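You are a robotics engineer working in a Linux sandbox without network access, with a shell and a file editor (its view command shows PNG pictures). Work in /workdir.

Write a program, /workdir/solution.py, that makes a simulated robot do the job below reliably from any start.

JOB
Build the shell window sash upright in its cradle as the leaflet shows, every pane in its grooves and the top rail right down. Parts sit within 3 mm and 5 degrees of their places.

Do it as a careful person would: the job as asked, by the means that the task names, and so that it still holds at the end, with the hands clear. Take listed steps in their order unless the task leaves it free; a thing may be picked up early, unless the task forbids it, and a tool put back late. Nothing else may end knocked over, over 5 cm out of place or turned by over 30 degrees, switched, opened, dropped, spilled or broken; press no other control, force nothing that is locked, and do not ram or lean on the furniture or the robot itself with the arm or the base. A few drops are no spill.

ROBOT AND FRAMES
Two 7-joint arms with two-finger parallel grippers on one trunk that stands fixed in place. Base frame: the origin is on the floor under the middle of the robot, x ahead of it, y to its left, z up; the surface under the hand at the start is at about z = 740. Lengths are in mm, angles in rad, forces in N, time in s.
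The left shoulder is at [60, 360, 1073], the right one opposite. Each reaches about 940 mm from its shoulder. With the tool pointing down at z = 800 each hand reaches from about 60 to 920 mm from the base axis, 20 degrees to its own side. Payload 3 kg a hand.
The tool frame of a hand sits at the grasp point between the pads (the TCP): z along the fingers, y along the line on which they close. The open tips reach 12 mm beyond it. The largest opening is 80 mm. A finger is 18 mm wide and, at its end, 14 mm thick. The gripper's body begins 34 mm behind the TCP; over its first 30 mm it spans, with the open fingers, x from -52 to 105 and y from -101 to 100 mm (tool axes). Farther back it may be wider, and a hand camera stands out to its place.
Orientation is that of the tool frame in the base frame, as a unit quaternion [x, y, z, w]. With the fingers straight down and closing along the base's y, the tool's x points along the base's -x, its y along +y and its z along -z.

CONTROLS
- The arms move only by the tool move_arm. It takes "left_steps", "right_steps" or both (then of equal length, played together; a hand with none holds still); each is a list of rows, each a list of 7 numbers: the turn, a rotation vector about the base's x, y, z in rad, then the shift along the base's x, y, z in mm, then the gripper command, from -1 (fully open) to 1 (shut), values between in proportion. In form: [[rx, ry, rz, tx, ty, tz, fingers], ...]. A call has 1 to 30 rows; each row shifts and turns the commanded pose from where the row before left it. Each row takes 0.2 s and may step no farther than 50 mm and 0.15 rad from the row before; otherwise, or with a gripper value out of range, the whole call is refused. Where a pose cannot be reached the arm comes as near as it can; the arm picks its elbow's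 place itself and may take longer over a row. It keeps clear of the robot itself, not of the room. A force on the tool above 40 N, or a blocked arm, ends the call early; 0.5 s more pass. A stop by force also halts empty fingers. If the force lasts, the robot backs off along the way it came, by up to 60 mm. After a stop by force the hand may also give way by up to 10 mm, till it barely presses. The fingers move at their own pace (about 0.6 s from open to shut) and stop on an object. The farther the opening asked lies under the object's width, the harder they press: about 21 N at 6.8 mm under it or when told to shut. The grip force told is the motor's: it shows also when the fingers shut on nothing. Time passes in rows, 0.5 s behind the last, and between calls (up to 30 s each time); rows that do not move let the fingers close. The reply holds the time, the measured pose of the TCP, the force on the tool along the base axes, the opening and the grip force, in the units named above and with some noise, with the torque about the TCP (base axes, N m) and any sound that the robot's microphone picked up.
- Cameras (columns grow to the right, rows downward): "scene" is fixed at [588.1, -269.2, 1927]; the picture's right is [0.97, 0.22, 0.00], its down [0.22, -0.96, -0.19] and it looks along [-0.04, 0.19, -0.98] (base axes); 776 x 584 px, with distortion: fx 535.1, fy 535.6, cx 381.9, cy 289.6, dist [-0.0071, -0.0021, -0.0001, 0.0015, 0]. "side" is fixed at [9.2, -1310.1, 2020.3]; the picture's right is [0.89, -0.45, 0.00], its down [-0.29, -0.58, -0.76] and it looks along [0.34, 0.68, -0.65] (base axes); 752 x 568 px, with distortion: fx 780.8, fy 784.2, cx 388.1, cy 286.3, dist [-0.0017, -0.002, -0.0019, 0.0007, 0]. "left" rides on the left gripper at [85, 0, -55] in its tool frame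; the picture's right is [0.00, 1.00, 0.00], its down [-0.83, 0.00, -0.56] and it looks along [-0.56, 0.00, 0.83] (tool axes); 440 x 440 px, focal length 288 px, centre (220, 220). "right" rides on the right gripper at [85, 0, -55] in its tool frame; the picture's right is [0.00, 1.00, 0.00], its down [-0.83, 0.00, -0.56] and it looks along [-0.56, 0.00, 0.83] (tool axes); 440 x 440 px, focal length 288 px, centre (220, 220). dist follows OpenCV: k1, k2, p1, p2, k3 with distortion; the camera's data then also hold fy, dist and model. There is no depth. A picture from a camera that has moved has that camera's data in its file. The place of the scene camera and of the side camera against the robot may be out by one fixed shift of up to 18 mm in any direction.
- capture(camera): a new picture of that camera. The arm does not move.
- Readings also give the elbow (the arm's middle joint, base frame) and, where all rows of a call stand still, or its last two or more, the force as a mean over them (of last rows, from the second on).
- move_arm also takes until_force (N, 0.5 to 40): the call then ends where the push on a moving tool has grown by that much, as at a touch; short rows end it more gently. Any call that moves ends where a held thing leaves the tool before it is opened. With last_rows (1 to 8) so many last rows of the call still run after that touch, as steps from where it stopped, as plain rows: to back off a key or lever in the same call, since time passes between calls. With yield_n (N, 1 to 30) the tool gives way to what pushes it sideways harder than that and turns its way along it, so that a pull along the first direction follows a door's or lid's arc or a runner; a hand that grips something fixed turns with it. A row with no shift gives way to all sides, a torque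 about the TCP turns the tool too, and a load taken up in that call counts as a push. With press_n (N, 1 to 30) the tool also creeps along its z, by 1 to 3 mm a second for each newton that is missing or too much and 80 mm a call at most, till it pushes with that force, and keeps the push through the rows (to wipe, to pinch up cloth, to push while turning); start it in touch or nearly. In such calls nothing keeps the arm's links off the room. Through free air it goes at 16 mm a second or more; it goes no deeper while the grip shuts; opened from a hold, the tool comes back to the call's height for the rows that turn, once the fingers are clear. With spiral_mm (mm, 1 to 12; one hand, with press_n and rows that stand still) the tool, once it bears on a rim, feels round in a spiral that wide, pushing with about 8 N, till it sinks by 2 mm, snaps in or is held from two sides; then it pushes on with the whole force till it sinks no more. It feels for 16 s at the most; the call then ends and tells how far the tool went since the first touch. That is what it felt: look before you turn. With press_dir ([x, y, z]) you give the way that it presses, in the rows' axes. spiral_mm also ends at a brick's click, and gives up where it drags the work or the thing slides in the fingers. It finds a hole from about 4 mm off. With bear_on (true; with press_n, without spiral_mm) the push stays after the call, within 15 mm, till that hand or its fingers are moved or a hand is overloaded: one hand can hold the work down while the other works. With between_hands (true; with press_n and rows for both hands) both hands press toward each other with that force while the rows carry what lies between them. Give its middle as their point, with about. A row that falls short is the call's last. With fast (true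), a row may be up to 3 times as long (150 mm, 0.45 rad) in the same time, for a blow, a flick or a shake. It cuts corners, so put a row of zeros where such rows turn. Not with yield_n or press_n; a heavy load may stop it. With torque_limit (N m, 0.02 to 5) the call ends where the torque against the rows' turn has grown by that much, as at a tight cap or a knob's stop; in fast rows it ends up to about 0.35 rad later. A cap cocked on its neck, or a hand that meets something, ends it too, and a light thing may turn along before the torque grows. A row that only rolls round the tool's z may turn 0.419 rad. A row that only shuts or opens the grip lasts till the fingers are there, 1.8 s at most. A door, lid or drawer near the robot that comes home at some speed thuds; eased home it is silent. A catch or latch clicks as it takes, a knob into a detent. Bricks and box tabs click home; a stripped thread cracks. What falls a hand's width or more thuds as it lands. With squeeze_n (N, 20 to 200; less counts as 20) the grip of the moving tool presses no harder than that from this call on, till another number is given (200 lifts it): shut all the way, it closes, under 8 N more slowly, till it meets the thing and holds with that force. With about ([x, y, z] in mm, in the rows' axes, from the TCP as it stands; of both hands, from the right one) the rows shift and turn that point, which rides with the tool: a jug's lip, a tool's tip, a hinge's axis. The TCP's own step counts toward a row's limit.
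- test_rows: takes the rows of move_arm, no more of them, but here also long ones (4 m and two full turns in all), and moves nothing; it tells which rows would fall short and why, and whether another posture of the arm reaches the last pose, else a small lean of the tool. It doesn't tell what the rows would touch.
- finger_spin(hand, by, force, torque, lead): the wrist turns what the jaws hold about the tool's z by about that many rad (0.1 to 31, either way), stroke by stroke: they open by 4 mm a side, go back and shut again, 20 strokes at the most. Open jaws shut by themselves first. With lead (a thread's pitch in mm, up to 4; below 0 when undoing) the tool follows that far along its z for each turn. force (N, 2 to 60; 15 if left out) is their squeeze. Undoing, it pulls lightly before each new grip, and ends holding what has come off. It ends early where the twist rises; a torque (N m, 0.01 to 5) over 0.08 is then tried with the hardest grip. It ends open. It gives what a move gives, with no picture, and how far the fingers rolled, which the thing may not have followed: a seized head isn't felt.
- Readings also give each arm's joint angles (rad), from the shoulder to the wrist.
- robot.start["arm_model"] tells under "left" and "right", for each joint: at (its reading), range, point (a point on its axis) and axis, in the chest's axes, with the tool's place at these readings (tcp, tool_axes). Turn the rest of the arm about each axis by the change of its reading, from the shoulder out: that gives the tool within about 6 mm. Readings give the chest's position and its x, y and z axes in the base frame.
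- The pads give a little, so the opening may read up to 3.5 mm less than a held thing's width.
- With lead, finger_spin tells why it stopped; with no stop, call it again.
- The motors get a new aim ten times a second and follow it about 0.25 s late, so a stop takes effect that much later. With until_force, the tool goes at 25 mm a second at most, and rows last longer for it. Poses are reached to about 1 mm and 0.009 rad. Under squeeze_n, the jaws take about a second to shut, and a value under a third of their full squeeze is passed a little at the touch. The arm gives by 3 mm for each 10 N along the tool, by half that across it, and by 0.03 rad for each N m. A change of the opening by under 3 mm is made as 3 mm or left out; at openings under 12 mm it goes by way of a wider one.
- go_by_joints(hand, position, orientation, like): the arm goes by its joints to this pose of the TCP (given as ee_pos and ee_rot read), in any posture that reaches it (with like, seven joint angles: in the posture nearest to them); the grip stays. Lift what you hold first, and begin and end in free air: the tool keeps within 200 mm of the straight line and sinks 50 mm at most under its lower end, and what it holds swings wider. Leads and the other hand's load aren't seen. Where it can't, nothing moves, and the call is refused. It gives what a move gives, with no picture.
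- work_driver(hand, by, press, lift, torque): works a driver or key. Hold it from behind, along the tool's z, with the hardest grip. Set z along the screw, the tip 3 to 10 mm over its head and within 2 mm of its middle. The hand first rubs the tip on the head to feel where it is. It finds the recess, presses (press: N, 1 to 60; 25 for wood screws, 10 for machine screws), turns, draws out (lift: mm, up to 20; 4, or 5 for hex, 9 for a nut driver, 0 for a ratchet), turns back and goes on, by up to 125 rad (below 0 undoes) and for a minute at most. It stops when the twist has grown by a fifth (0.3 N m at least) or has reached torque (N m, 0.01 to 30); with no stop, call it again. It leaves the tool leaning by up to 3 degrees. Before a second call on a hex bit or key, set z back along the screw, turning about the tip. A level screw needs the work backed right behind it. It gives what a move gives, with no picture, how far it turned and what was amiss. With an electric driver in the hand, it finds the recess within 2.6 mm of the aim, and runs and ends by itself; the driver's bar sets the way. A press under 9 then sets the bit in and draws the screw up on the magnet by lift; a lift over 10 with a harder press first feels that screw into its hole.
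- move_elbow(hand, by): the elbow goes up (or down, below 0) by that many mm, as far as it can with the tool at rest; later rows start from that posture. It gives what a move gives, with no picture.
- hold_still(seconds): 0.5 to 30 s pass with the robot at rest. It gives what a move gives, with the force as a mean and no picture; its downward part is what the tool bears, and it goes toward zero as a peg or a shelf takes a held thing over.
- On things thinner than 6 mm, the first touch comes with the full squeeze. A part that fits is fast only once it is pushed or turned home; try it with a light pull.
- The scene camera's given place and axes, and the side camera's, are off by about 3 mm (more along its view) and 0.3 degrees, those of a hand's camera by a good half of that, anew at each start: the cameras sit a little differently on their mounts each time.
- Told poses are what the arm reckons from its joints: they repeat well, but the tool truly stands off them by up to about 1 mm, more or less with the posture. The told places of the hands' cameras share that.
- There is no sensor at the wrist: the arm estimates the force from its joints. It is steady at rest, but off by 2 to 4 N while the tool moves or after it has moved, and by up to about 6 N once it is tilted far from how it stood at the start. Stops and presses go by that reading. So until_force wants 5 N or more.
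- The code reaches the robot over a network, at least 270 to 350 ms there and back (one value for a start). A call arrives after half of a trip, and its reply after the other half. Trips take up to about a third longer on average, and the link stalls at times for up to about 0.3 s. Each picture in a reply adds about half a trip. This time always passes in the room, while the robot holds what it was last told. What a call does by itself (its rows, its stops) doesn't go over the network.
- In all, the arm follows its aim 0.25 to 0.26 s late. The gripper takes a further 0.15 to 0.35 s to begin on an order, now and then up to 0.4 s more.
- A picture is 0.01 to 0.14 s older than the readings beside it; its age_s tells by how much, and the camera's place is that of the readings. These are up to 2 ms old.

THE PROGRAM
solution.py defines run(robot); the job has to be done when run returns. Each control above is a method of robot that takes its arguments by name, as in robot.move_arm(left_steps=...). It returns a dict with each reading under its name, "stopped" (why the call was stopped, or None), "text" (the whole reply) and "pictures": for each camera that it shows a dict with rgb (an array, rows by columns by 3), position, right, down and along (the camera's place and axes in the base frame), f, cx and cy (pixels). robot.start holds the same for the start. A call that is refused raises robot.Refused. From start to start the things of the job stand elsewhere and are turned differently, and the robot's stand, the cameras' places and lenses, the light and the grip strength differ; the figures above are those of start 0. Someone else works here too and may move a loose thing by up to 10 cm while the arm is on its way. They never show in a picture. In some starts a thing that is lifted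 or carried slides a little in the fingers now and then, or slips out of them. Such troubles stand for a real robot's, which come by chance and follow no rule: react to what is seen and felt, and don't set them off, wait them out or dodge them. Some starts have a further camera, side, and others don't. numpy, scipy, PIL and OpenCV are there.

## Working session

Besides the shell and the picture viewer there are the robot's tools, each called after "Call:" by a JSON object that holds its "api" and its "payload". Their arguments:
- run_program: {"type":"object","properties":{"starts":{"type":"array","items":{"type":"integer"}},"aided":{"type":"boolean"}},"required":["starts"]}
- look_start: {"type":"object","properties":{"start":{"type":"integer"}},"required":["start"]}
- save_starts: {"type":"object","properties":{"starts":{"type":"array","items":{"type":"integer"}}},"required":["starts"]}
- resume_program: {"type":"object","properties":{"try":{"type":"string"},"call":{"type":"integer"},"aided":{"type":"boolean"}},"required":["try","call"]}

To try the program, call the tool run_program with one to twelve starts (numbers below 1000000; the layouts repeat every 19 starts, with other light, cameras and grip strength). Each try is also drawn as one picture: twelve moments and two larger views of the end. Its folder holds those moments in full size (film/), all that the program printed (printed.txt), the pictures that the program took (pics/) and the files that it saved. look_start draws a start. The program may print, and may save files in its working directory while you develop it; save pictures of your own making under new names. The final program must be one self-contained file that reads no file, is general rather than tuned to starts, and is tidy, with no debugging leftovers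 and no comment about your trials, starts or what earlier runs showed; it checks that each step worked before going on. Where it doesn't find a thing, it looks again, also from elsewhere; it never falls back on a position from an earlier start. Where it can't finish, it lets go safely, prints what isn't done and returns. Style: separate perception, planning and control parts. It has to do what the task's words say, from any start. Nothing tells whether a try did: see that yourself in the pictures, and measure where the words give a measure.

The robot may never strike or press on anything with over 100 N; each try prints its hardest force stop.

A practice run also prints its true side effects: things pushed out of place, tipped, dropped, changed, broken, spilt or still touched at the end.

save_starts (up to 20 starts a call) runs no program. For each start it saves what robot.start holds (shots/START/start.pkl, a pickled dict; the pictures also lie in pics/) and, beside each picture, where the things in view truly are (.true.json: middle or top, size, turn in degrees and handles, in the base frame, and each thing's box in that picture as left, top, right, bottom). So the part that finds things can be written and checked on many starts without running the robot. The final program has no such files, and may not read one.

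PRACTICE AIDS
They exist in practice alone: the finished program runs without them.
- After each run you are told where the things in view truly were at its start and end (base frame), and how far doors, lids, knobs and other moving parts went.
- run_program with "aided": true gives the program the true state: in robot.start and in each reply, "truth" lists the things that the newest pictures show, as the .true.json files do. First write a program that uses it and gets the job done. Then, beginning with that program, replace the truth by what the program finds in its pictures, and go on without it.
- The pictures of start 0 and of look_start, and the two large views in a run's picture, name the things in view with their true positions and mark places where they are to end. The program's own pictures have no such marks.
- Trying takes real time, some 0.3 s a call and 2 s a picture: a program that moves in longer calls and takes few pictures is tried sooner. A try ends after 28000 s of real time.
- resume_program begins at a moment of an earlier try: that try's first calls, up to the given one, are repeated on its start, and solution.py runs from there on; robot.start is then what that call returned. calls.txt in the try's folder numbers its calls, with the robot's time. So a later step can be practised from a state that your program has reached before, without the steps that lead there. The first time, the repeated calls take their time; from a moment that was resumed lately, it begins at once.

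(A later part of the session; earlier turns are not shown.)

Call:
{"api": "run_program", "payload": {"starts": [1,2,3,4,5,6,7,8], "aided": true}}

```text
start 1: the program ran to its end; ended at 1318 s after 455 calls; force stops 0; side effects: none; picture: runs/017_start1/film.png
truly, at the start (base frame, mm): sash rail middle [516.0, -6.0, 754.0], turned -87.0 degrees; sash rail middle [744.0, -5.0, 754.0], turned -101.0 degrees; sash stile middle [415.0, -254.0, 753.0], turned 73.0 degrees; sash mullion middle [838.0, -102.0, 748.0], turned 94.0 degrees; sash mullion middle [724.0, -292.0, 748.0], turned -89.0 degrees; sash mullion middle [783.0, -360.0, 748.0], turned -78.0 degrees; sash stile middle [651.0, -313.0, 753.0], turned -91.0 degrees; shell pane middle [490.0, 442.0, 779.0], turned -77.0 degrees; shell pane middle [509.0, 356.0, 779.0], turned -77.0 degrees; shell pane middle [544.0, 454.0, 779.0], turned -77.0 degrees; shell pane middle [564.0, 368.0, 779.0], turned -77.0 degrees; shell pane middle [599.0, 467.0, 779.0], turned -77.0 degrees; shell pane middle [619.0, 381.0, 779.0], turned -77.0 degrees; shell pane middle [654.0, 479.0, 779.0], turned -77.0 degrees; shell pane middle [673.0, 393.0, 779.0], turned -77.0 degrees; short bar middle [844.0, 329.0, 747.0], turned 7.0 degrees
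truly, at the end (base frame, mm): sash rail middle [633.0, 50.0, 769.0], turned -90.0 degrees; sash rail middle [388.0, 85.0, 754.0], turned -90.0 degrees; sash stile middle [633.0, 207.0, 849.0], turned 96.0 degrees; sash mullion middle [633.0, -26.0, 849.0], turned -10.0 degrees; sash mullion middle [633.0, 127.0, 849.0], turned -128.0 degrees; sash mullion middle [633.0, 50.0, 849.0], turned -91.0 degrees; sash stile middle [633.0, -106.0, 849.0], turned -88.0 degrees; shell pane middle [633.0, 165.0, 812.0], turned -91.0 degrees; shell pane middle [539.0, 337.0, 780.0], turned -77.0 degrees; shell pane middle [633.0, 89.0, 812.0], turned -90.0 degrees; shell pane middle [562.0, 368.0, 779.0], turned -77.0 degrees; shell pane middle [633.0, 13.0, 812.0], turned -90.0 degrees; shell pane middle [632.0, -64.0, 812.0], turned -90.0 degrees; shell pane middle [632.0, 165.0, 885.0], turned -90.0 degrees; shell pane middle [670.0, 393.0, 779.0], turned -77.0 degrees; short bar middle [633.0, 13.0, 849.0], turned 90.0 degrees
the stile was dropped for the test
the stile slipped out of the left hand
the mullion slipped out of the right hand
the pane was dropped for the test
the bar was dropped for the test
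the pane was dropped for the test
Giving up: no part can be brought to the place of the upper pane 2
Not done: upper pane 2, upper pane 3, upper pane 4, top rail

start 2: the program ran to its end; ended at 3014 s after 1302 calls; force stops 1, the hardest at 40 N; side effects: none; picture: runs/017_start2/film.png
truly, at the start (base frame, mm): sash rail middle [489.0, 33.0, 754.0], turned -102.0 degrees; sash rail middle [657.0, -97.0, 754.0], turned -91.0 degrees; sash stile middle [826.0, -423.0, 753.0], turned 80.0 degrees; sash mullion middle [526.0, -318.0, 748.0], turned -20.0 degrees; sash mullion middle [583.0, -447.0, 748.0], turned -139.0 degrees; sash mullion middle [749.0, -194.0, 748.0], turned -63.0 degrees; sash stile middle [495.0, -216.0, 753.0], turned 176.0 degrees; shell pane middle [574.0, 356.0, 779.0], turned -69.0 degrees; shell pane middle [606.0, 274.0, 779.0], turned -69.0 degrees; shell pane middle [626.0, 376.0, 779.0], turned -69.0 degrees; shell pane middle [658.0, 294.0, 779.0], turned -69.0 degrees; shell pane middle [678.0, 397.0, 779.0], turned -69.0 degrees; shell pane middle [710.0, 314.0, 779.0], turned -69.0 degrees; shell pane middle [731.0, 417.0, 779.0], turned -69.0 degrees; shell pane middle [762.0, 335.0, 779.0], turned -69.0 degrees; short bar middle [376.0, 239.0, 747.0], turned 170.0 degrees
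truly, at the end (base frame, mm): sash rail middle [583.0, -1.0, 769.0], turned -90.0 degrees; sash rail middle [298.0, -18.0, 754.0], turned -90.0 degrees; sash stile middle [583.0, 159.0, 850.0], turned -91.0 degrees; sash mullion middle [584.0, -1.0, 850.0], turned -8.0 degrees; sash mullion middle [582.0, 75.0, 850.0], turned 51.0 degrees; sash mullion middle [584.0, -79.0, 850.0], turned -82.0 degrees; sash stile middle [583.0, -160.0, 850.0], turned -90.0 degrees; shell pane middle [583.0, 113.0, 812.0], turned -91.0 degrees; shell pane middle [583.0, 37.0, 812.0], turned -90.0 degrees; shell pane middle [583.0, -118.0, 886.0], turned -78.0 degrees; shell pane middle [583.0, -39.0, 812.0], turned -90.0 degrees; shell pane middle [584.0, -116.0, 813.0], turned -90.0 degrees; shell pane middle [579.0, 113.0, 893.0], turned -86.0 degrees; shell pane middle [583.0, 37.0, 885.0], turned -88.0 degrees; shell pane middle [585.0, -40.0, 891.0], turned -90.0 degrees; short bar middle [578.0, 115.0, 852.0], turned 83.0 degrees
the mullion was dropped for the test
the pane was dropped for the test
the bar was dropped for the test
the fingers closed amiss at a bar
the top rail did not go in
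the top rail did not go in
the top rail did not go in
the top rail did not go in
the top rail did not go in
the top rail did not go in
the top rail did not go in
the top rail did not go in
the top rail did not go in
the top rail did not go in
the top rail did not go in
the top rail did not go in
the top rail did not go in
the top rail did not go in
Giving up: there were too many setbacks at the top rail
Not done: top rail

start 3: the program ran to its end; ended at 1189 s after 443 calls; force stops 0; side effects: none; picture: runs/017_start3/film.png
truly, at the start (base frame, mm): sash rail middle [498.0, 57.0, 754.0], turned -94.0 degrees; sash rail middle [656.0, 88.0, 754.0], turned -85.0 degrees; sash stile middle [369.0, -212.0, 753.0], turned 20.0 degrees; sash mullion middle [598.0, -268.0, 748.0], turned 80.0 degrees; sash mullion middle [720.0, -215.0, 748.0], turned -92.0 degrees; sash mullion middle [844.0, -282.0, 748.0], turned 77.0 degrees; sash stile middle [437.0, -414.0, 753.0], turned -131.0 degrees; shell pane middle [496.0, 422.0, 779.0], turned -85.0 degrees; shell pane middle [505.0, 335.0, 779.0], turned -85.0 degrees; shell pane middle [552.0, 427.0, 779.0], turned -85.0 degrees; shell pane middle [560.0, 340.0, 779.0], turned -85.0 degrees; shell pane middle [608.0, 433.0, 779.0], turned -85.0 degrees; shell pane middle [616.0, 345.0, 779.0], turned -85.0 degrees; shell pane middle [663.0, 438.0, 779.0], turned -85.0 degrees; shell pane middle [672.0, 350.0, 779.0], turned -85.0 degrees; short bar middle [735.0, 14.0, 747.0], turned 67.0 degrees
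truly, at the end (base frame, mm): sash rail middle [583.0, 50.0, 769.0], turned -90.0 degrees; sash rail middle [338.0, 17.0, 754.0], turned -90.0 degrees; sash stile middle [583.0, 207.0, 849.0], turned 94.0 degrees; sash mullion middle [583.0, 126.0, 849.0], turned 49.0 degrees; sash mullion middle [583.0, -26.0, 849.0], turned 176.0 degrees; sash mullion middle [583.0, 50.0, 849.0], turned -30.0 degrees; sash stile middle [583.0, -107.0, 849.0], turned 87.0 degrees; shell pane middle [437.0, 416.0, 741.0], turned -89.0 degrees; shell pane middle [584.0, 164.0, 812.0], turned -90.0 degrees; shell pane middle [583.0, 89.0, 812.0], turned -90.0 degrees; shell pane middle [583.0, 12.0, 812.0], turned -90.0 degrees; shell pane middle [583.0, -64.0, 812.0], turned -90.0 degrees; shell pane middle [583.0, 164.0, 885.0], turned -90.0 degrees; shell pane middle [660.0, 436.0, 779.0], turned -85.0 degrees; shell pane middle [583.0, 88.0, 885.0], turned -90.0 degrees; short bar middle [583.0, 12.0, 849.0], turned -90.0 degrees
the rail was dropped for the test
the pane was dropped for the test
the bar was dropped for the test
the fingers closed amiss at a bar
the pane was dropped for the test
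Giving up: no part can be brought to the place of the upper pane 3
Not done: upper pane 3, upper pane 4, top rail

start 4: the program ran to its end; ended at 1374 s after 514 calls; force stops 0; side effects: none; picture: runs/017_start4/film.png
truly, at the start (base frame, mm): sash rail middle [545.0, -10.0, 754.0], turned -91.0 degrees; sash rail middle [720.0, 2.0, 754.0], turned -96.0 degrees; sash stile middle [588.0, -369.0, 753.0], turned -90.0 degrees; sash mullion middle [658.0, -308.0, 748.0], turned -92.0 degrees; sash mullion middle [724.0, -360.0, 748.0], turned -81.0 degrees; sash mullion middle [801.0, -348.0, 748.0], turned 77.0 degrees; sash stile middle [370.0, -307.0, 753.0], turned 149.0 degrees; shell pane middle [535.0, 346.0, 779.0], turned -86.0 degrees; shell pane middle [541.0, 258.0, 779.0], turned -86.0 degrees; shell pane middle [591.0, 350.0, 779.0], turned -86.0 degrees; shell pane middle [597.0, 262.0, 779.0], turned -86.0 degrees; shell pane middle [647.0, 354.0, 779.0], turned -86.0 degrees; shell pane middle [653.0, 266.0, 779.0], turned -86.0 degrees; shell pane middle [703.0, 358.0, 779.0], turned -86.0 degrees; shell pane middle [709.0, 270.0, 779.0], turned -86.0 degrees; short bar middle [779.0, 90.0, 747.0], turned 88.0 degrees
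truly, at the end (base frame, mm): sash rail middle [633.0, 0.0, 769.0], turned -90.0 degrees; sash rail middle [388.0, -35.0, 754.0], turned -90.0 degrees; sash stile middle [633.0, -157.0, 849.0], turned -89.0 degrees; sash mullion middle [633.0, 76.0, 849.0], turned 177.0 degrees; sash mullion middle [633.0, 0.0, 850.0], turned 90.0 degrees; sash mullion middle [633.0, -76.0, 849.0], turned 85.0 degrees; sash stile middle [633.0, 157.0, 849.0], turned -88.0 degrees; shell pane middle [483.0, 272.0, 741.0], turned 4.0 degrees; shell pane middle [632.0, 114.0, 812.0], turned -90.0 degrees; shell pane middle [632.0, 38.0, 812.0], turned -90.0 degrees; shell pane middle [633.0, -39.0, 812.0], turned -90.0 degrees; shell pane middle [632.0, -39.0, 878.0], turned -90.0 degrees; shell pane middle [633.0, -115.0, 812.0], turned -90.0 degrees; shell pane middle [700.0, 358.0, 779.0], turned -86.0 degrees; shell pane middle [706.0, 270.0, 779.0], turned -86.0 degrees; short bar middle [757.0, 124.0, 747.0], turned 88.0 degrees
the stile was dropped for the test
the pane was dropped for the test
the pane was dropped for the test
the fingers closed amiss at a bar
the bar slipped out of the right hand
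the bar was dropped for the test
the fingers closed amiss at a bar
the bar slipped out of the left hand
the fingers closed amiss at a bar
the fingers closed amiss at a bar
the fingers closed amiss at a bar
the fingers closed amiss at a bar
the fingers closed amiss at a bar
the fingers closed amiss at a bar
the fingers closed amiss at a bar
the fingers closed amiss at a bar
the fingers closed amiss at a bar
the fingers closed amiss at a bar
the fingers closed amiss at a bar
the fingers closed amiss at a bar
the fingers closed amiss at a bar
the fingers closed amiss at a bar
the fingers closed amiss at a bar
Giving up: there were too many setbacks at the short bar 1
Not done: short bar 3, short bar 4, upper pane 1, upper pane 2, upper pane 3, upper pane 4, top rail

start 5: the program ran to its end; ended at 1365 s after 475 calls; force stops 0; side effects: none; picture: runs/017_start5/film.png
truly, at the start (base frame, mm): sash rail middle [504.0, -123.0, 754.0], turned -89.0 degrees; sash rail middle [675.0, -113.0, 754.0], turned -89.0 degrees; sash stile middle [430.0, -406.0, 753.0], turned -133.0 degrees; sash mullion middle [673.0, -533.0, 748.0], turned 94.0 degrees; sash mullion middle [855.0, -556.0, 748.0], turned 101.0 degrees; sash mullion middle [763.0, -440.0, 748.0], turned -87.0 degrees; sash stile middle [542.0, -470.0, 753.0], turned -87.0 degrees; shell pane middle [491.0, 291.0, 779.0], turned -122.0 degrees; shell pane middle [445.0, 216.0, 779.0], turned -122.0 degrees; shell pane middle [539.0, 262.0, 779.0], turned -122.0 degrees; shell pane middle [492.0, 187.0, 779.0], turned -122.0 degrees; shell pane middle [586.0, 232.0, 779.0], turned -122.0 degrees; shell pane middle [540.0, 157.0, 779.0], turned -122.0 degrees; shell pane middle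 [634.0, 202.0, 779.0], turned -122.0 degrees; shell pane middle [587.0, 128.0, 779.0], turned -122.0 degrees; short bar middle [755.0, 184.0, 747.0], turned 159.0 degrees
truly, at the end (base frame, mm): sash rail middle [583.0, -150.0, 769.0], turned -90.0 degrees; sash rail middle [338.0, 96.0, 754.0], turned -90.0 degrees; sash stile middle [583.0, -307.0, 849.0], turned 97.0 degrees; sash mullion middle [583.0, -73.0, 849.0], turned -147.0 degrees; sash mullion middle [583.0, -225.0, 850.0], turned -91.0 degrees; sash mullion middle [583.0, -149.0, 849.0], turned 90.0 degrees; sash stile middle [583.0, 8.0, 849.0], turned 81.0 degrees; shell pane middle [584.0, -111.0, 812.0], turned 90.0 degrees; shell pane middle [583.0, -35.0, 812.0], turned -90.0 degrees; shell pane middle [584.0, -36.0, 885.0], turned 90.0 degrees; shell pane middle [584.0, -187.0, 812.0], turned 90.0 degrees; shell pane middle [583.0, -111.0, 885.0], turned 90.0 degrees; shell pane middle [583.0, -263.0, 812.0], turned -90.0 degrees; shell pane middle [583.0, -187.0, 885.0], turned 90.0 degrees; shell pane middle [583.0, -264.0, 878.0], turned -90.0 degrees; short bar middle [583.0, -111.0, 849.0], turned -90.0 degrees
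the rail was dropped for the test
the mullion slipped out of the right hand
the pane was dropped for the test
the pane was dropped for the test
the bar was dropped for the test
Giving up: no part can be brought to the place of the upper pane 4
Not done: upper pane 4, top rail

start 6: the program ran to its end; ended at 1122 s after 401 calls; force stops 0; side effects: none; picture: runs/017_start6/film.png
truly, at the start (base frame, mm): sash rail middle [441.0, -88.0, 754.0], turned -87.0 degrees; sash rail middle [683.0, -153.0, 754.0], turned -87.0 degrees; sash stile middle [401.0, -393.0, 753.0], turned -111.0 degrees; sash mullion middle [778.0, -366.0, 748.0], turned -82.0 degrees; sash mullion middle [679.0, -448.0, 748.0], turned -98.0 degrees; sash mullion middle [733.0, -440.0, 748.0], turned -90.0 degrees; sash stile middle [534.0, -477.0, 753.0], turned -58.0 degrees; shell pane middle [458.0, 340.0, 779.0], turned -112.0 degrees; shell pane middle [425.0, 259.0, 779.0], turned -112.0 degrees; shell pane middle [510.0, 319.0, 779.0], turned -112.0 degrees; shell pane middle [477.0, 238.0, 779.0], turned -112.0 degrees; shell pane middle [562.0, 298.0, 779.0], turned -112.0 degrees; shell pane middle [528.0, 216.0, 779.0], turned -112.0 degrees; shell pane middle [614.0, 276.0, 779.0], turned -112.0 degrees; shell pane middle [580.0, 195.0, 779.0], turned -112.0 degrees; short bar middle [790.0, 31.0, 747.0], turned 89.0 degrees
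truly, at the end (base frame, mm): sash rail middle [583.0, -100.0, 769.0], turned -90.0 degrees; sash rail middle [583.0, -100.0, 930.0], turned -90.0 degrees; sash stile middle [583.0, -257.0, 849.0], turned 89.0 degrees; sash mullion middle [583.0, -176.0, 849.0], turned 105.0 degrees; sash mullion middle [583.0, -23.0, 849.0], turned -118.0 degrees; sash mullion middle [583.0, -99.0, 849.0], turned 40.0 degrees; sash stile middle [583.0, 58.0, 849.0], turned 86.0 degrees; shell pane middle [583.0, -61.0, 812.0], turned -90.0 degrees; shell pane middle [583.0, 15.0, 812.0], turned -90.0 degrees; shell pane middle [584.0, -214.0, 812.0], turned -90.0 degrees; shell pane middle [583.0, -137.0, 812.0], turned -90.0 degrees; shell pane middle [584.0, -61.0, 885.0], turned 90.0 degrees; shell pane middle [582.0, 15.0, 885.0], turned -90.0 degrees; shell pane middle [582.0, -213.0, 885.0], turned -90.0 degrees; shell pane middle [584.0, -137.0, 885.0], turned 90.0 degrees; short bar middle [583.0, 15.0, 849.0], turned 90.0 degrees
the stile was dropped for the test
a stile was not where it had been
the bar was dropped for the test
The sash is built.

start 7: the program ran to its end; ended at 757 s after 272 calls; force stops 0; side effects: none; picture: runs/017_start7/film.png
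truly, at the start (base frame, mm): sash rail middle [568.0, -96.0, 754.0], turned -87.0 degrees; sash rail middle [706.0, -90.0, 754.0], turned -87.0 degrees; sash stile middle [523.0, -434.0, 753.0], turned 103.0 degrees; sash mullion middle [709.0, -442.0, 748.0], turned -89.0 degrees; sash mullion middle [382.0, -314.0, 748.0], turned 90.0 degrees; sash mullion middle [818.0, -442.0, 748.0], turned -50.0 degrees; sash stile middle [607.0, -404.0, 753.0], turned 97.0 degrees; shell pane middle [558.0, 353.0, 779.0], turned -120.0 degrees; shell pane middle [515.0, 277.0, 779.0], turned -120.0 degrees; shell pane middle [607.0, 326.0, 779.0], turned -120.0 degrees; shell pane middle [563.0, 249.0, 779.0], turned -120.0 degrees; shell pane middle [655.0, 298.0, 779.0], turned -120.0 degrees; shell pane middle [612.0, 221.0, 779.0], turned -120.0 degrees; shell pane middle [704.0, 270.0, 779.0], turned -120.0 degrees; shell pane middle [660.0, 194.0, 779.0], turned -120.0 degrees; short bar middle [858.0, 157.0, 747.0], turned -78.0 degrees
truly, at the end (base frame, mm): sash rail middle [633.0, -100.0, 769.0], turned -90.0 degrees; sash rail middle [471.0, -134.0, 754.0], turned -91.0 degrees; sash stile middle [633.0, 57.0, 849.0], turned -90.0 degrees; sash mullion middle [633.0, -24.0, 849.0], turned -102.0 degrees; sash mullion middle [633.0, -99.0, 850.0], turned -90.0 degrees; sash mullion middle [633.0, -174.0, 850.0], turned 90.0 degrees; sash stile middle [633.0, -259.0, 850.0], turned -90.0 degrees; shell pane middle [633.0, -61.0, 812.0], turned 90.0 degrees; shell pane middle [633.0, 14.0, 812.0], turned 90.0 degrees; shell pane middle [607.0, 325.0, 779.0], turned -120.0 degrees; shell pane middle [633.0, -137.0, 813.0], turned 90.0 degrees; shell pane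 middle [656.0, 298.0, 779.0], turned -120.0 degrees; shell pane middle [631.0, -211.0, 951.0], turned -90.0 degrees; shell pane middle [704.0, 270.0, 779.0], turned -120.0 degrees; shell pane middle [660.0, 193.0, 779.0], turned -120.0 degrees; short bar middle [858.0, 157.0, 747.0], turned -78.0 degrees
the rail was dropped for the test
the fingers closed amiss at a bar
the pane was dropped for the test
the lower pane 4 lies badly in the hand
no clear route for the left hand
no clear route for the left hand
there is no spot on which to put the pane down
there is no spot on which to put the pane down
Giving up: the pane could not be dealt with
the left arm was stopped: out of reach
Not done: lower pane 4, short bar 1, short bar 2, short bar 3, short bar 4, upper pane 1, upper pane 2, upper pane 3, upper pane 4, top rail

start 8: the program ran to its end; ended at 1322 s after 469 calls; force stops 1, the hardest at 40 N; side effects: none; picture: runs/017_start8/film.png
truly, at the start (base frame, mm): sash rail middle [494.0, -115.0, 754.0], turned -80.0 degrees; sash rail middle [669.0, -115.0, 754.0], turned -94.0 degrees; sash stile middle [337.0, -356.0, 753.0], turned -80.0 degrees; sash mullion middle [584.0, -466.0, 748.0], turned -61.0 degrees; sash mullion middle [681.0, -466.0, 748.0], turned -90.0 degrees; sash mullion middle [865.0, -395.0, 748.0], turned -34.0 degrees; sash stile middle [437.0, -536.0, 753.0], turned 111.0 degrees; shell pane middle [393.0, 311.0, 779.0], turned -101.0 degrees; shell pane middle [376.0, 225.0, 779.0], turned -101.0 degrees; shell pane middle [448.0, 300.0, 779.0], turned -101.0 degrees; shell pane middle [431.0, 214.0, 779.0], turned -101.0 degrees; shell pane middle [503.0, 289.0, 779.0], turned -101.0 degrees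; shell pane middle [486.0, 203.0, 779.0], turned -101.0 degrees; shell pane middle [558.0, 278.0, 779.0], turned -101.0 degrees; shell pane middle [541.0, 191.0, 779.0], turned -101.0 degrees; short bar middle [800.0, 332.0, 747.0], turned 5.0 degrees
truly, at the end (base frame, mm): sash rail middle [582.0, -100.0, 930.0], turned -90.0 degrees; sash rail middle [583.0, -100.0, 769.0], turned -90.0 degrees; sash stile middle [582.0, -258.0, 849.0], turned -94.0 degrees; sash mullion middle [583.0, -24.0, 849.0], turned -104.0 degrees; sash mullion middle [583.0, -177.0, 849.0], turned 147.0 degrees; sash mullion middle [583.0, -100.0, 849.0], turned 1.0 degrees; sash stile middle [583.0, 56.0, 849.0], turned 97.0 degrees; shell pane middle [582.0, -62.0, 812.0], turned -90.0 degrees; shell pane middle [582.0, 14.0, 812.0], turned -90.0 degrees; shell pane middle [582.0, -215.0, 812.0], turned -90.0 degrees; shell pane middle [583.0, -138.0, 812.0], turned -90.0 degrees; shell pane middle [583.0, -63.0, 885.0], turned -90.0 degrees; shell pane middle [583.0, 14.0, 885.0], turned -90.0 degrees; shell pane middle [582.0, -138.0, 885.0], turned -90.0 degrees; shell pane middle [582.0, -215.0, 885.0], turned 0.0 degrees; short bar middle [583.0, -138.0, 849.0], turned -90.0 degrees
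the fingers closed amiss at a bar
the mullion was dropped for the test
the bar was dropped for the test
the pane was dropped for the test
The sash is built.
```

```bash
cd /workdir; ls; wc -l src/*.py; ls runs | tail -30; cat mk.sh
```

```text
__pycache__
dev
mk.sh
pics
runs
shots
solution.py
src
src_v1
src_v2
start0
v
    20 src/00_head.py
   332 src/10_geometry.py
   217 src/20_fit.py
   264 src/21_find.py
    86 src/22_track.py
   222 src/30_arm.py
   439 src/31_plan.py
   200 src/40_hand.py
   199 src/41_eyes.py
   238 src/42_job.py
  2217 total
010_start39
010_start40
010_start41
010_start44
010_start46
010_start47
010_start48
011_start49
011_start50
011_start51
011_start52
011_start53
011_start54
011_start55
011_start56
011_start57
011_start67
012_start52
013_start52
014_start52
015_start52
016_start52
017_start1
017_start2
017_start3
017_start4
017_start5
017_start6
017_start7
017_start8
#!/bin/bash
cd /workdir; cat src/*.py > solution.py
if [ "$1" != final ]; then cat dev/hook.py >> solution.py; fi
if [ -n "$1" ] && [ "$1" != final ]; then cat "$1" >> solution.py; fi
python -m py_compile solution.py && wc -l solution.py
```

```bash
cd /workdir; cat src/42_job.py
```

```text
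# =============================================================================
# Control: the job
# =============================================================================

class Builder:
    """Works through the leaflet's steps."""

    def __init__(self, robot):
        self.hands = Hands(robot)
        self.lookout = Lookout(self.hands)
        self.planner = Planner({hand.side: hand.arm for hand in self.hands})
        self.steps = leaflet_steps()
        self.standing_high = []
        self.misses = collections.Counter()

    @property
    def world(self):
        return self.hands.world

    # ---- loose parts ----

    def approach(self, way):
        """Brings the hand to the part and, unless the camera is then edge on to it, looks at it again."""
        hand, part = self.hands[way.side], way.part
        if hand.drift > 0.6:
            self.hands.park(hand)
        hand.opening = way.opening
        self.hands.travel(hand, way.before(LOOK_RISE), way.take)
        if not way.sidelong and not self.lookout.find_again(hand, part):
            raise Setback(f"a {part.kind} was not where it had been")
        way.take = part.pose @ inverse(way.in_hand)

    def take(self, way):
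        hand, part = self.hands[way.side], way.part
        self.approach(way)
        hand.go(way.before(32))
        trouble = "the fingers met something on the way to"
        if hand.touch(way.take, 9) < 2.5:
            hand.set_fingers(0)
            trouble = None if hand.width > 0.35 and -3.6 < hand.width - way.width < 2 else "the fingers closed amiss at"
        if trouble:
            self.misses[part] += 1
            if part.racked and self.misses[part] > 1 and hand.width <= 0.35:
                self.world.loose.remove(part)
            hand.set_fingers(max(way.opening, min(hand.width + 10, 80)))
            hand.go(way.before(LOOK_RISE))
            raise Setback(f"{trouble} a {part.kind}")
        hand.part, hand.in_hand = part, way.in_hand
        self.world.loose.remove(part)

    def release(self, hand):
        hand.part = None
        hand.set_fingers(min(hand.width + 12, 80))
        hand.go(raised(hand.aim, 70), 35.0)

    def lay_down(self, way):
        """Sets the part down.  A pane then falls over, and has to be looked for."""
        hand, part = self.hands[way.side], way.part
        self.hands.travel(hand, way.hover, way.put)
        hand.touch(raised(way.put, -0.5), 8)
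        part.pose = Thing(part.kind, way.goal).flat
        self.world.loose += [part] * (part.kind != "pane")
        self.release(hand)

    def drag(self, way):
        hand, part = self.hands[way.side], way.part
        self.approach(way)
        hand.set_fingers(0)
        hand.go(raised(way.take, 25))
        hand.touch(raised(way.take, -8), 7)
        if -6 < (hand.pose - way.take)[2, 3] < (5 if part.lies_flat else 15):
            hand.wipe(way.put, 10)
            part.pose = way.goal
        hand.go(raised(hand.aim, LOOK_RISE))
        self.lookout.search(part.centre)

    # ---- building ----

    def build_in(self, way):
        hand, place, world = self.hands[way.side], way.place, self.world
        flip = inverse(world.goal(place)) @ way.goal
        self.hands.travel(hand, way.hover, way.put)
        for attempt in range(8):
            in_hand = self.lookout.locate_held(hand, place, attempt)
            if in_hand is None:
                continue
            seat = world.goal(place) @ flip @ inverse(in_hand)
            lift = self.planner.least_lift(way, seat, place.slide, world.room())
            if lift is None:
                raise Setback(f"the {place.name} lies badly in the hand")
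            hand.feel([world.cradle.pose @ pose @ flip @ inverse(in_hand) for pose in place.path(lift, attempt)], 12)
            if hand.pose[2, 3] - seat[2, 3] < place.slide + 1:
                world.built[place] = Thing(place.kind, world.goal(place))
                self.release(hand)
                if self.seat(place, self.hands.other(hand)):
                    return
                way.part.pose = world.goal(place)
                raise Setback(f"the {place.name} is not in its place")
            hand.go(moved_to(hand.aim, z=seat[2, 3] + place.rise), 10.0)
        raise Setback(f"the {place.name} did not go in")

    def seat(self, place, watcher):
        """Checks that a part is right down, and presses it if it is not.  Where no finger gets at it,
        the parts that follow push it down.  Tells whether the part is there at all."""
        height = self.lookout.height(watcher, place)
        for _ in range(3):
            hand = height is not None and height >= place.play and self.press(place, height)
            if hand:
                height = self.lookout.height(self.hands.other(hand), place)
            else:
                break
        if height is None:
            del self.world.built[place]
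            return False
        self.standing_high = [place] * int(height > place.play + 1)
        return True

    def press(self, place, height):
        """Presses a built part down with the shut fingertips.  Returns the hand that did it, if one could."""
        part, hand = self.world.built[place], None
        for x in (114.0, -114.0, 38.0) if place.kind == "rail" else (0.0,):
            point = moved_to(self.world.cradle.pose @ shift(x) @ place.pose, z=part.top + height)[:3, 3]
            found = self.planner.pressing(self.world, part, point, height + 3)
            if found:
                hand, tool = self.hands[found[0]], found[1]
                hand.opening = 0.0
                self.hands.travel(hand, raised(tool, 80), raised(tool, -height))
                hand.go(raised(tool, 15))
                hand.touch(raised(tool, -height - 7), 7 if place.kind == "pane" else 20)
                hand.go(raised(tool, 80))
        return hand

    # ---- the order of things ----

    def attempt(self, way):
        """Makes one move of the job; if it goes wrong, frees the hand and finds out how things lie."""
        try:
            if way.drags:
                self.drag(way)
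            else:
                self.take(way)
                (self.build_in if way.place else self.lay_down)(way)
        except Setback as setback:
            print(setback)
            self.planner.failed.append(way)
            self.recover(way, setback)

    def recover(self, way, setback):
        hand, part = self.hands[way.side], way.part
        for attempt in range(4):
            try:
                if isinstance(setback, Slip):
                    return self.trace(way)
                if hand.part and part.kind == "pane" and attempt < 2:
                    return self.build_in(way)
                if hand.part:
                    self.put_back(way)
                return self.lookout.search(part.centre)
            except Setback as another:
                setback = another
                print(setback)
        raise Setback(f"the {part.kind} could not be dealt with")

    def trace(self, way):
        """Finds a part that has slipped.  It may lie near the hand, have dropped back into its slot, lie anywhere,
        or have dropped into its place."""
        hand, part, world = self.hands[way.side], way.part, self.world
        point = hand.pose[:3, 3]
        views = self.lookout.look_round(point)
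        if part.racked and "pane" in self.lookout.missing() and norm((point - part.centre)[:2]) < 25:
            world.loose.append(part)
        self.lookout.look_everywhere(views)
        if way.place and part.kind in self.lookout.missing() and norm((point - way.put[:3, 3])[:2]) < 25:
            world.built[way.place] = Thing(part.kind, world.goal(way.place))
            self.seat(way.place, self.hands.other(hand))

    def put_back(self, way):
        """Lays a held part down where it came from, or else on a free spot."""
        world, part, way.in_hand = self.world, way.part, self.hands[way.side].in_hand
        for pose in itertools.chain([part.pose] * (part.kind != "pane"), itertools.islice(self.planner.free_spots(world, part), 60)):
            if self.planner.laying(way, pose, world.room()) < np.inf:
                return self.lay_down(way)
        raise Setback(f"there is no spot on which to put the {part.kind} down")

    def fill(self, steps):
        """Fills the places of the first of the steps."""
        places, searches, views = steps[0], 0, []
        for _ in range(4 * len(places) + 10):
            empty = [place for place in places if place not in self.world.built]
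            if not empty:
                return
            first = empty == places and places[0].kind in ("stile", "mullion")
            way = first and self.planner.clearing(self.world, steps) or self.planner.next_way(self.world, empty)
            if way:
                views = []
                self.attempt(way)
            elif searches < 2:
                searches += 1
                views += self.lookout.overview((FROM_ABOVE, ASLANT)[searches - 1])
                self.lookout.take_stock(views, searches == 2)
            else:
                raise Setback(f"no part can be brought to the place of the {empty[0].name}")
        raise Setback(f"there were too many setbacks at the {places[0].name}")

    def build(self):
        if self.world is None:
            self.lookout.survey()
        for index in range(len(self.steps)):
            self.fill(self.steps[index:])

    def withdraw(self):
        """Sets down what the hands still hold, well away from the table's edges, and takes them away."""
        for hand in sorted(self.hands, key=lambda one: one.part is None) * 2:
            try:
                if hand.part:
                    inland = moved_to(hand.aim, self.world.lane - 50, self.world.cradle.centre[1])
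                    hand.move(self.hands.route(hand, inland) or [])
                    hand.touch(moved_to(hand.aim, z=TABLE), 8)
                    self.release(hand)
                self.hands.park(hand)
            except Setback as setback:
                print(setback)

    def undone(self):
        empty = [place for step in self.steps for place in step if not self.world or place not in self.world.built]
        return [place.name for place in self.standing_high + empty]


def run(robot):
    builder = Builder(robot)
    try:
        builder.build()
    except Setback as setback:
        print("Giving up:", setback)
    builder.withdraw()
    print("Not done: " + ", ".join(builder.undone()) if builder.undone() else "The sash is built.")
```

```bash
cd /workdir; cat src/00_head.py src/10_geometry.py
```

```text
"""Builds the shell window sash in its cradle.

The order is the leaflet's: bottom rail, stiles, mullions, lower panes, short
bars, upper panes, top rail.  Lengths are in mm, angles in rad, and a pose is
a 4 x 4 matrix.  The parts of the file:

  geometry    poses, and the shapes of the parts and of the hand
  perception  finds things in pictures and fits their shapes to edges
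  planning    arm kinematics, clearance, grips and paths
  control     moves the arms and works through the job, checking each step
"""
import collections
import functools
import itertools

import cv2
import numpy as np
from scipy.spatial import ConvexHull, cKDTree
from scipy.spatial.transform import Rotation


# =============================================================================
# Geometry
# =============================================================================

TABLE = 740.0
SIGNS = (-1, 1)
deg = np.radians
norm = np.linalg.norm


def shift(x=0.0, y=0.0, z=0.0):
    pose = np.eye(4)
    pose[:3, 3] = x, y, z
    return pose


def turn(x=0.0, y=0.0, z=0.0):
    """The pose that turns by this rotation vector."""
    pose = np.eye(4)
    pose[:3, :3] = cv2.Rodrigues(np.array([x, y, z], float))[0]
    return pose


def twist(six):
    return shift(*six[:3]) @ turn(*six[3:])


def inverse(pose):
    back = np.eye(4)
    back[:3, :3] = pose[:3, :3].T
    back[:3, 3] = -pose[:3, :3].T @ pose[:3, 3]
    return back


def apply(pose, points):
    return np.asarray(points, float) @ pose[:3, :3].T + pose[:3, 3]


def rotvec(matrix):
    return cv2.Rodrigues(np.ascontiguousarray(matrix[:3, :3]))[0].ravel()


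def difference(pose, other):
    """Shift and turn from one pose to the other, in the first one's axes."""
    step = inverse(pose) @ other
    return np.r_[step[:3, 3], rotvec(step)]


def heading(pose):
    return np.arctan2(pose[1, 0], pose[0, 0])


def wrap(angle):
    return (angle + np.pi) % (2 * np.pi) - np.pi


def roll_of(pose):
    return np.arctan2(pose[2, 1], pose[2, 2])


def spot_of(pose):
    """The level pose on the table under a pose."""
    return shift(*pose[:2, 3], TABLE) @ turn(z=heading(pose))


def moved_to(pose, x=None, y=None, z=None):
    pose = pose.copy()
    pose[:3, 3] = [old if new is None else new for old, new in zip(pose[:3, 3], (x, y, z))]
    return pose


def raised(pose, by):
    return shift(z=by) @ pose


DOWN = np.diag([-1.0, 1.0, -1.0, 1.0])
HALF_TURN = turn(z=np.pi)


def corners(xs, ys, zs):
    return np.array(list(itertools.product(xs, ys, zs)), float)


def box(x, y, z):
    return corners((-x, x), (-y, y), (-z, z))


def chain(points):
    return list(zip(points[:-1], points[1:]))


def ring(points):
    return chain(list(points) + [points[0]])


def rectangle(xs, ys, z):
    return ring([(xs[0], ys[0], z), (xs[1], ys[0], z), (xs[1], ys[1], z), (xs[0], ys[1], z)])


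def mirrored(things, axes):
    """The point lists together with their mirror images along the named axes."""
    things = [np.array(thing, float) for thing in things]
    for name in axes:
        flip = np.array([-1.0 if name == axis else 1.0 for axis in "xyz"])
        things += [thing * flip for thing in things]
    return things


def box_edges(xs, ys, zs):
    posts = [((x, y, zs[0]), (x, y, zs[1])) for x in xs for y in ys]
    return rectangle(xs, ys, zs[0]) + rectangle(xs, ys, zs[1]) + posts


class Shape:
    """A thing as convex solids (its bulk) and line segments (its visible edges)."""

    def __init__(self, solids, edges=(), spacing=1.2):
        self.solids = [np.array(solid, float) for solid in solids]
        self.planes = [np.unique(ConvexHull(solid).equations.round(6), axis=0) for solid in self.solids]
        self.corners = np.vstack(self.solids)
        self.low, self.high = self.corners.min(0), self.corners.max(0)
        points, tangents = [np.zeros((0, 3))], [np.zeros((0, 3))]
        for start, end in np.array(edges, float):
            length = norm(end - start)
            count = max(1, int(length / spacing))
            points.append(start + np.outer((np.arange(count) + 0.5) / count, end - start))
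            tangents.append(np.tile((end - start) / length, (count, 1)))
        self.points, self.tangents = np.vstack(points), np.vstack(tangents)

    @classmethod
    def joined(cls, members):
        """One shape made of several (shape, pose)."""
        whole = cls([apply(pose, solid) for shape, pose in members for solid in shape.solids])
        whole.points = np.vstack([apply(pose, shape.points) for shape, pose in members])
        whole.tangents = np.vstack([shape.tangents @ pose[:3, :3].T for shape, pose in members])
        return whole

    def skin(self):
        """Points spread over the surface, finer on a small thing than on a large one."""
        spacing = np.clip(np.sort(self.high - self.low)[1] / 20, 4.0, 12.0)
        points = []
        for solid in self.solids:
            for a, b, c in solid[ConvexHull(solid).simplices]:
                for u in np.linspace(0, 1, int(max(norm(b - a), norm(c - a)) / spacing * 1.5) + 2):
                    points.append(np.linspace(a + u * (b - a), a + u * (c - a), int(u * norm(c - b) / spacing * 1.5) + 2))
        points = np.vstack([self.corners] + points)
        return points[np.unique(np.floor(points / spacing), axis=0, return_index=True)[1]]

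    def laid(self, floor, roll):
        """The shape's pose when it is rolled about its x and set on a floor frame."""
        return floor @ shift(z=-apply(turn(x=roll), self.corners)[:, 2].min()) @ turn(x=roll)

    def distance(self, points):
        """About how far points, given in the shape's frame, lie outside it."""
        return np.min([(p[:, :3] @ points.T + p[:, 3:]).max(0) for p in self.planes], axis=0)

    def hides(self, eye, points):
        """Which of the points lie behind the shape as seen from the eye."""
        hidden = np.zeros(len(points), bool)
        rays = points - eye
        for planes in self.planes:
            height = planes[:, :3] @ eye + planes[:, 3] + 0.08
            slope = rays @ planes[:, :3].T
            slope[np.abs(slope) < 1e-9] = 1e-9
            meet = -height / slope
            enter = np.where(slope < 0, meet, 0).max(1)
            leave = np.where(slope > 0, meet, 1).min(1)
            hidden |= np.maximum(enter, 0) < np.minimum(leave, 1)
        return hidden


# A wooden part's frame: x along it, y across its grooves, z out of a grooved face.
RAIL_HALF = (176.0, 13.0, 14.0)
UPRIGHT_HALF = 93.5
SHOULDER = 66.4
PANE_HALF = 33.0
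SLOTS = (-157.0, -76.0, 0.0, 76.0, 157.0)


def rail_shape(mullion=76.0, stile=157.0, short=4.7, long=9.7, across=6.1, mouth=2.55):
    x, y, z = RAIL_HALF
    stops = [short, mullion - short, mullion + short, stile - long, stile + long, x]
    edges = [((0, y, z), (x, y, z)), ((x, y, 0), (x, y, z)), ((x, mouth, z), (x, y, z))]
    edges += [((a, mouth, z), (b, mouth, z)) for a, b in zip(stops[::2], stops[1::2])]
    edges += [((a, across, z), (b, across, z)) for a, b in zip([0] + stops[1:-1:2], stops[::2])]
    edges += [((a, mouth, z), (a, across, z)) for a in stops[:-1]]
    return Shape([box(x, y, z)], mirrored(edges, "xyz"), 1.5)


def upright_shape(y, z, tenon_z, grooves, tenon_y=6.05, taper=6.0, lead=2.4, groove=1.6, flare=3.7):
    neck, tip_y, tip_z = UPRIGHT_HALF - taper, tenon_y - lead, tenon_z - lead
    edges = chain([(0, y, z), (SHOULDER, y, z), (SHOULDER, y, 0)])
    edges += chain([(SHOULDER, tenon_y, tenon_z), (neck, tenon_y, tenon_z), (UPRIGHT_HALF, tip_y, tip_z)])
    edges += chain([(UPRIGHT_HALF, 0, tip_z), (UPRIGHT_HALF, tip_y, tip_z), (UPRIGHT_HALF, tip_y, 0)])
    grooved = chain([(0, groove, z), (SHOULDER - 7, groove, z), (SHOULDER, flare, z), (SHOULDER, y, z)])
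    plain = [((SHOULDER, 0, -z), (SHOULDER, y, -z))]
    faces = mirrored(grooved, "xyz") if grooves == 2 else mirrored(grooved + plain, "xy")
    core = np.vstack([box(neck, tenon_y, tenon_z), box(UPRIGHT_HALF, tip_y, tip_z)])
    return Shape([box(SHOULDER, y, z), core], mirrored(edges, "xyz") + faces)


def bar_shape(x=29.7, y=10.0, z=7.0, mouth=2.6):
    edges = chain([(0, y, z), (x, y, z), (x, y, 0)]) + chain([(0, mouth, z), (x, mouth, z), (x, y, z)])
    return Shape([box(x, y, z), box(32.6, 1.0, 3.5)], mirrored(edges, "xyz"), 0.9)


def pane_shape(half, y=0.0, clip=1.6):
    """A pane's frame: x and z along its edges, y out of its face.  Only from close by does it show two outlines."""
    outline = np.array([(0, y, half), (half - clip, y, half), (half, y, half - clip), (half, y, 0)])
    return Shape([np.vstack(mirrored([outline + (0, 0.05, 0)], "xyz"))], mirrored(chain(outline), "xyz" if y else "xz"))


def cradle_shape(x=198.5, y=42.5, floor=15.0, top=35.0, stop=176.6, cheek=115.4, gap=13.3, outer=30.0, lead=3.0):
    """The cradle's frame: on the table under its middle, x along it."""
    edges = chain([(0, y, floor), (x, y, floor), (x, 0, floor)]) + chain([(0, y, 0), (x, y, 0), (x, 0, 0)])
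    edges += [((x, y, 0), (x, y, floor))]
    edges += chain([(x, 0, top), (x, outer, top), (stop + lead, outer, top), (stop + lead, 0, top)])
    edges += rectangle((cheek, stop), (gap + lead, outer), top)
    edges += chain([(x, outer, top), (x, outer, floor), (cheek, outer, floor), (cheek, outer, top)])
    edges += chain([(cheek, outer, floor), (cheek, gap, floor), (cheek, gap, top - 5), (stop, gap, top - 5)])
    cheeks = np.vstack([corners((cheek, stop), (gap, outer), (floor, top - 5)),
                        corners((cheek, stop), (gap + lead, outer), (top,))])
    ends = np.vstack([corners((stop, x), (-outer, outer), (floor, top - 5)),
                      corners((stop + lead, x), (-outer, outer), (top,))])
    solids = [corners((-x, x), (-y, y), (0, floor))] + mirrored([cheeks], "xy") + mirrored([ends], "x")
    return Shape(solids, mirrored(edges, "xy"), 1.5)


def rack_shape(x=91.0, y=106.5, top=22.3):
    """The rack's frame: on the table under its middle, x along its slots."""
    spans = (-x, x), (-y, y), (0, top)
    return Shape([corners(*spans)], box_edges(*spans), 2.0)


def leaflet_shape(y=210.0, foot=195.0, lean=149.0, low=9.0, top=268.0):
    """The leaflet's frame: on the table under the middle of its lower edge, x away from the robot."""
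    board = [(0, -y, low), (0, y, low), (lean, y, top), (lean, -y, top)]
    solids = [np.vstack([board, np.add(board, (4, 0, -2))]), corners((0, foot), (-y, y), (0, 4))]
    return Shape(solids, ring(board), 4.0)


SHAPES = {
    "rail": rail_shape(),
    "stile": upright_shape(13.0, 13.0, 9.7, grooves=1),
    "mullion": upright_shape(10.0, 8.0, 4.7, grooves=2),
    "bar": bar_shape(),
    "pane": pane_shape(PANE_HALF + 0.4),  # a bright thing looks a little larger than it is
    "cradle": cradle_shape(),
    "rack": rack_shape(),
    "leaflet": leaflet_shape(),
    "margin": Shape([corners((-900, -600), (-380, 330), (0, 50))]),
}
TABLE_END = Shape([box(0.01, 0.01, 0.01)], [((-110, 0, 0), (110, 0, 0))], 3.0)
PANE_CLOSE_UP = pane_shape(32.8, 0.6)
RACK_SLOTS = [shift(x, y, 6.0 + PANE_HALF) for x in (-44, 44) for y in (-84, -28, 28, 84)]


class Thing:
    """A part or a fixture, where it is believed to be."""

    def __init__(self, kind, pose):
        self.kind, self.shape, self.pose = kind, SHAPES[kind], pose

    @property
    def centre(self):
        return self.pose[:3, 3]

    @property
    def top(self):
        return apply(self.pose, self.shape.corners)[:, 2].max()

    @property
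    def floor(self):
        """The frame that a lying part rests on: under its middle, x along it, y level."""
        frame = moved_to(spot_of(self.pose) @ turn(y=-np.arcsin(self.pose[2, 0])), *self.centre)
        return frame @ shift(z=apply(inverse(frame) @ self.pose, self.shape.corners)[:, 2].min())

    @property
    def flat(self):
        """The nearest pose in which the part lies flat on the table."""
        return self.shape.laid(spot_of(self.pose), np.round(roll_of(self.pose) / deg(90)) * deg(90))

    @property
    def lies_flat(self):
        return np.abs(apply(self.pose, self.shape.corners) - apply(self.flat, self.shape.corners)).max() < 2.5

    @property
    def on_its_side(self):
        return abs(self.flat[2, 2]) < 0.5

    @property
    def racked(self):
        """Whether it is a pane that stands upright, as it only does in a slot."""
        return self.kind == "pane" and abs(self.pose[2, 1]) < 0.1


def facing_out(pane):
    """A fallen pane's pose, relabelled so that its z points to the edge to take it by: the highest, or else the leftmost."""
    return max((pane @ turn(y=deg(by)) for by in (0, 90, 180, 270)), key=lambda pose: pose[2, 2] + 0.3 * pose[1, 2])


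def screens_of(things, but=None):
    return [(thing.shape, thing.pose) for thing in things if thing is not but]


def finger_solids(opening):
    """Both fingers in the tool frame, a little oversized."""
    inner = opening / 2
    tip = np.vstack([corners((-9.5, 9.5), (inner, inner + 14), (-5.5, 10)), corners((-7.5, 7.5), (inner, inner + 14), (12.2,))])
    stem = np.vstack([corners((-10, 10), (inner + 6, inner + 14), (-5,)),
                      corners((-11, 11), (inner + 12, inner + 27), (-16, -36))])
    root = corners((-11, 11), (inner, inner + 27), (-21, -36))
    return mirrored([tip, stem, root], "y")


@functools.lru_cache(maxsize=None)
def fingers_shape(opening):
    return Shape(finger_solids(opening))


@functools.lru_cache(maxsize=None)
def hand_shape(opening):
    """The gripper with its fingers, its camera and the wrist behind it, in the tool frame."""
    body = np.vstack([corners((-22, 22), (-101, 101), (-34,)), corners((-33, 33), (-103, 103), (-90, -100))])
    plug = corners((-53, -27), (-17, 17), (-76, -37))
    camera = [(x, y, z) for x, z in ((73, -61), (97, -45), (113, -66), (88, -81)) for y in (-15, 15)]
    bracket = [(x, y, z) for x, z in ((85, -64), (90, -78), (30, -97), (30, -84)) for y in (-12, 12)]
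    flange = corners((-35, 35), (-92, 102), (-100, -152))
    housing = [(54 * np.cos(a), 54 * np.sin(a), z) for a in np.arange(8) * np.pi / 4 + np.pi / 8 for z in (-100, -292)]
    return Shape(finger_solids(opening) + [body, plug, camera, bracket, flange, housing])
```

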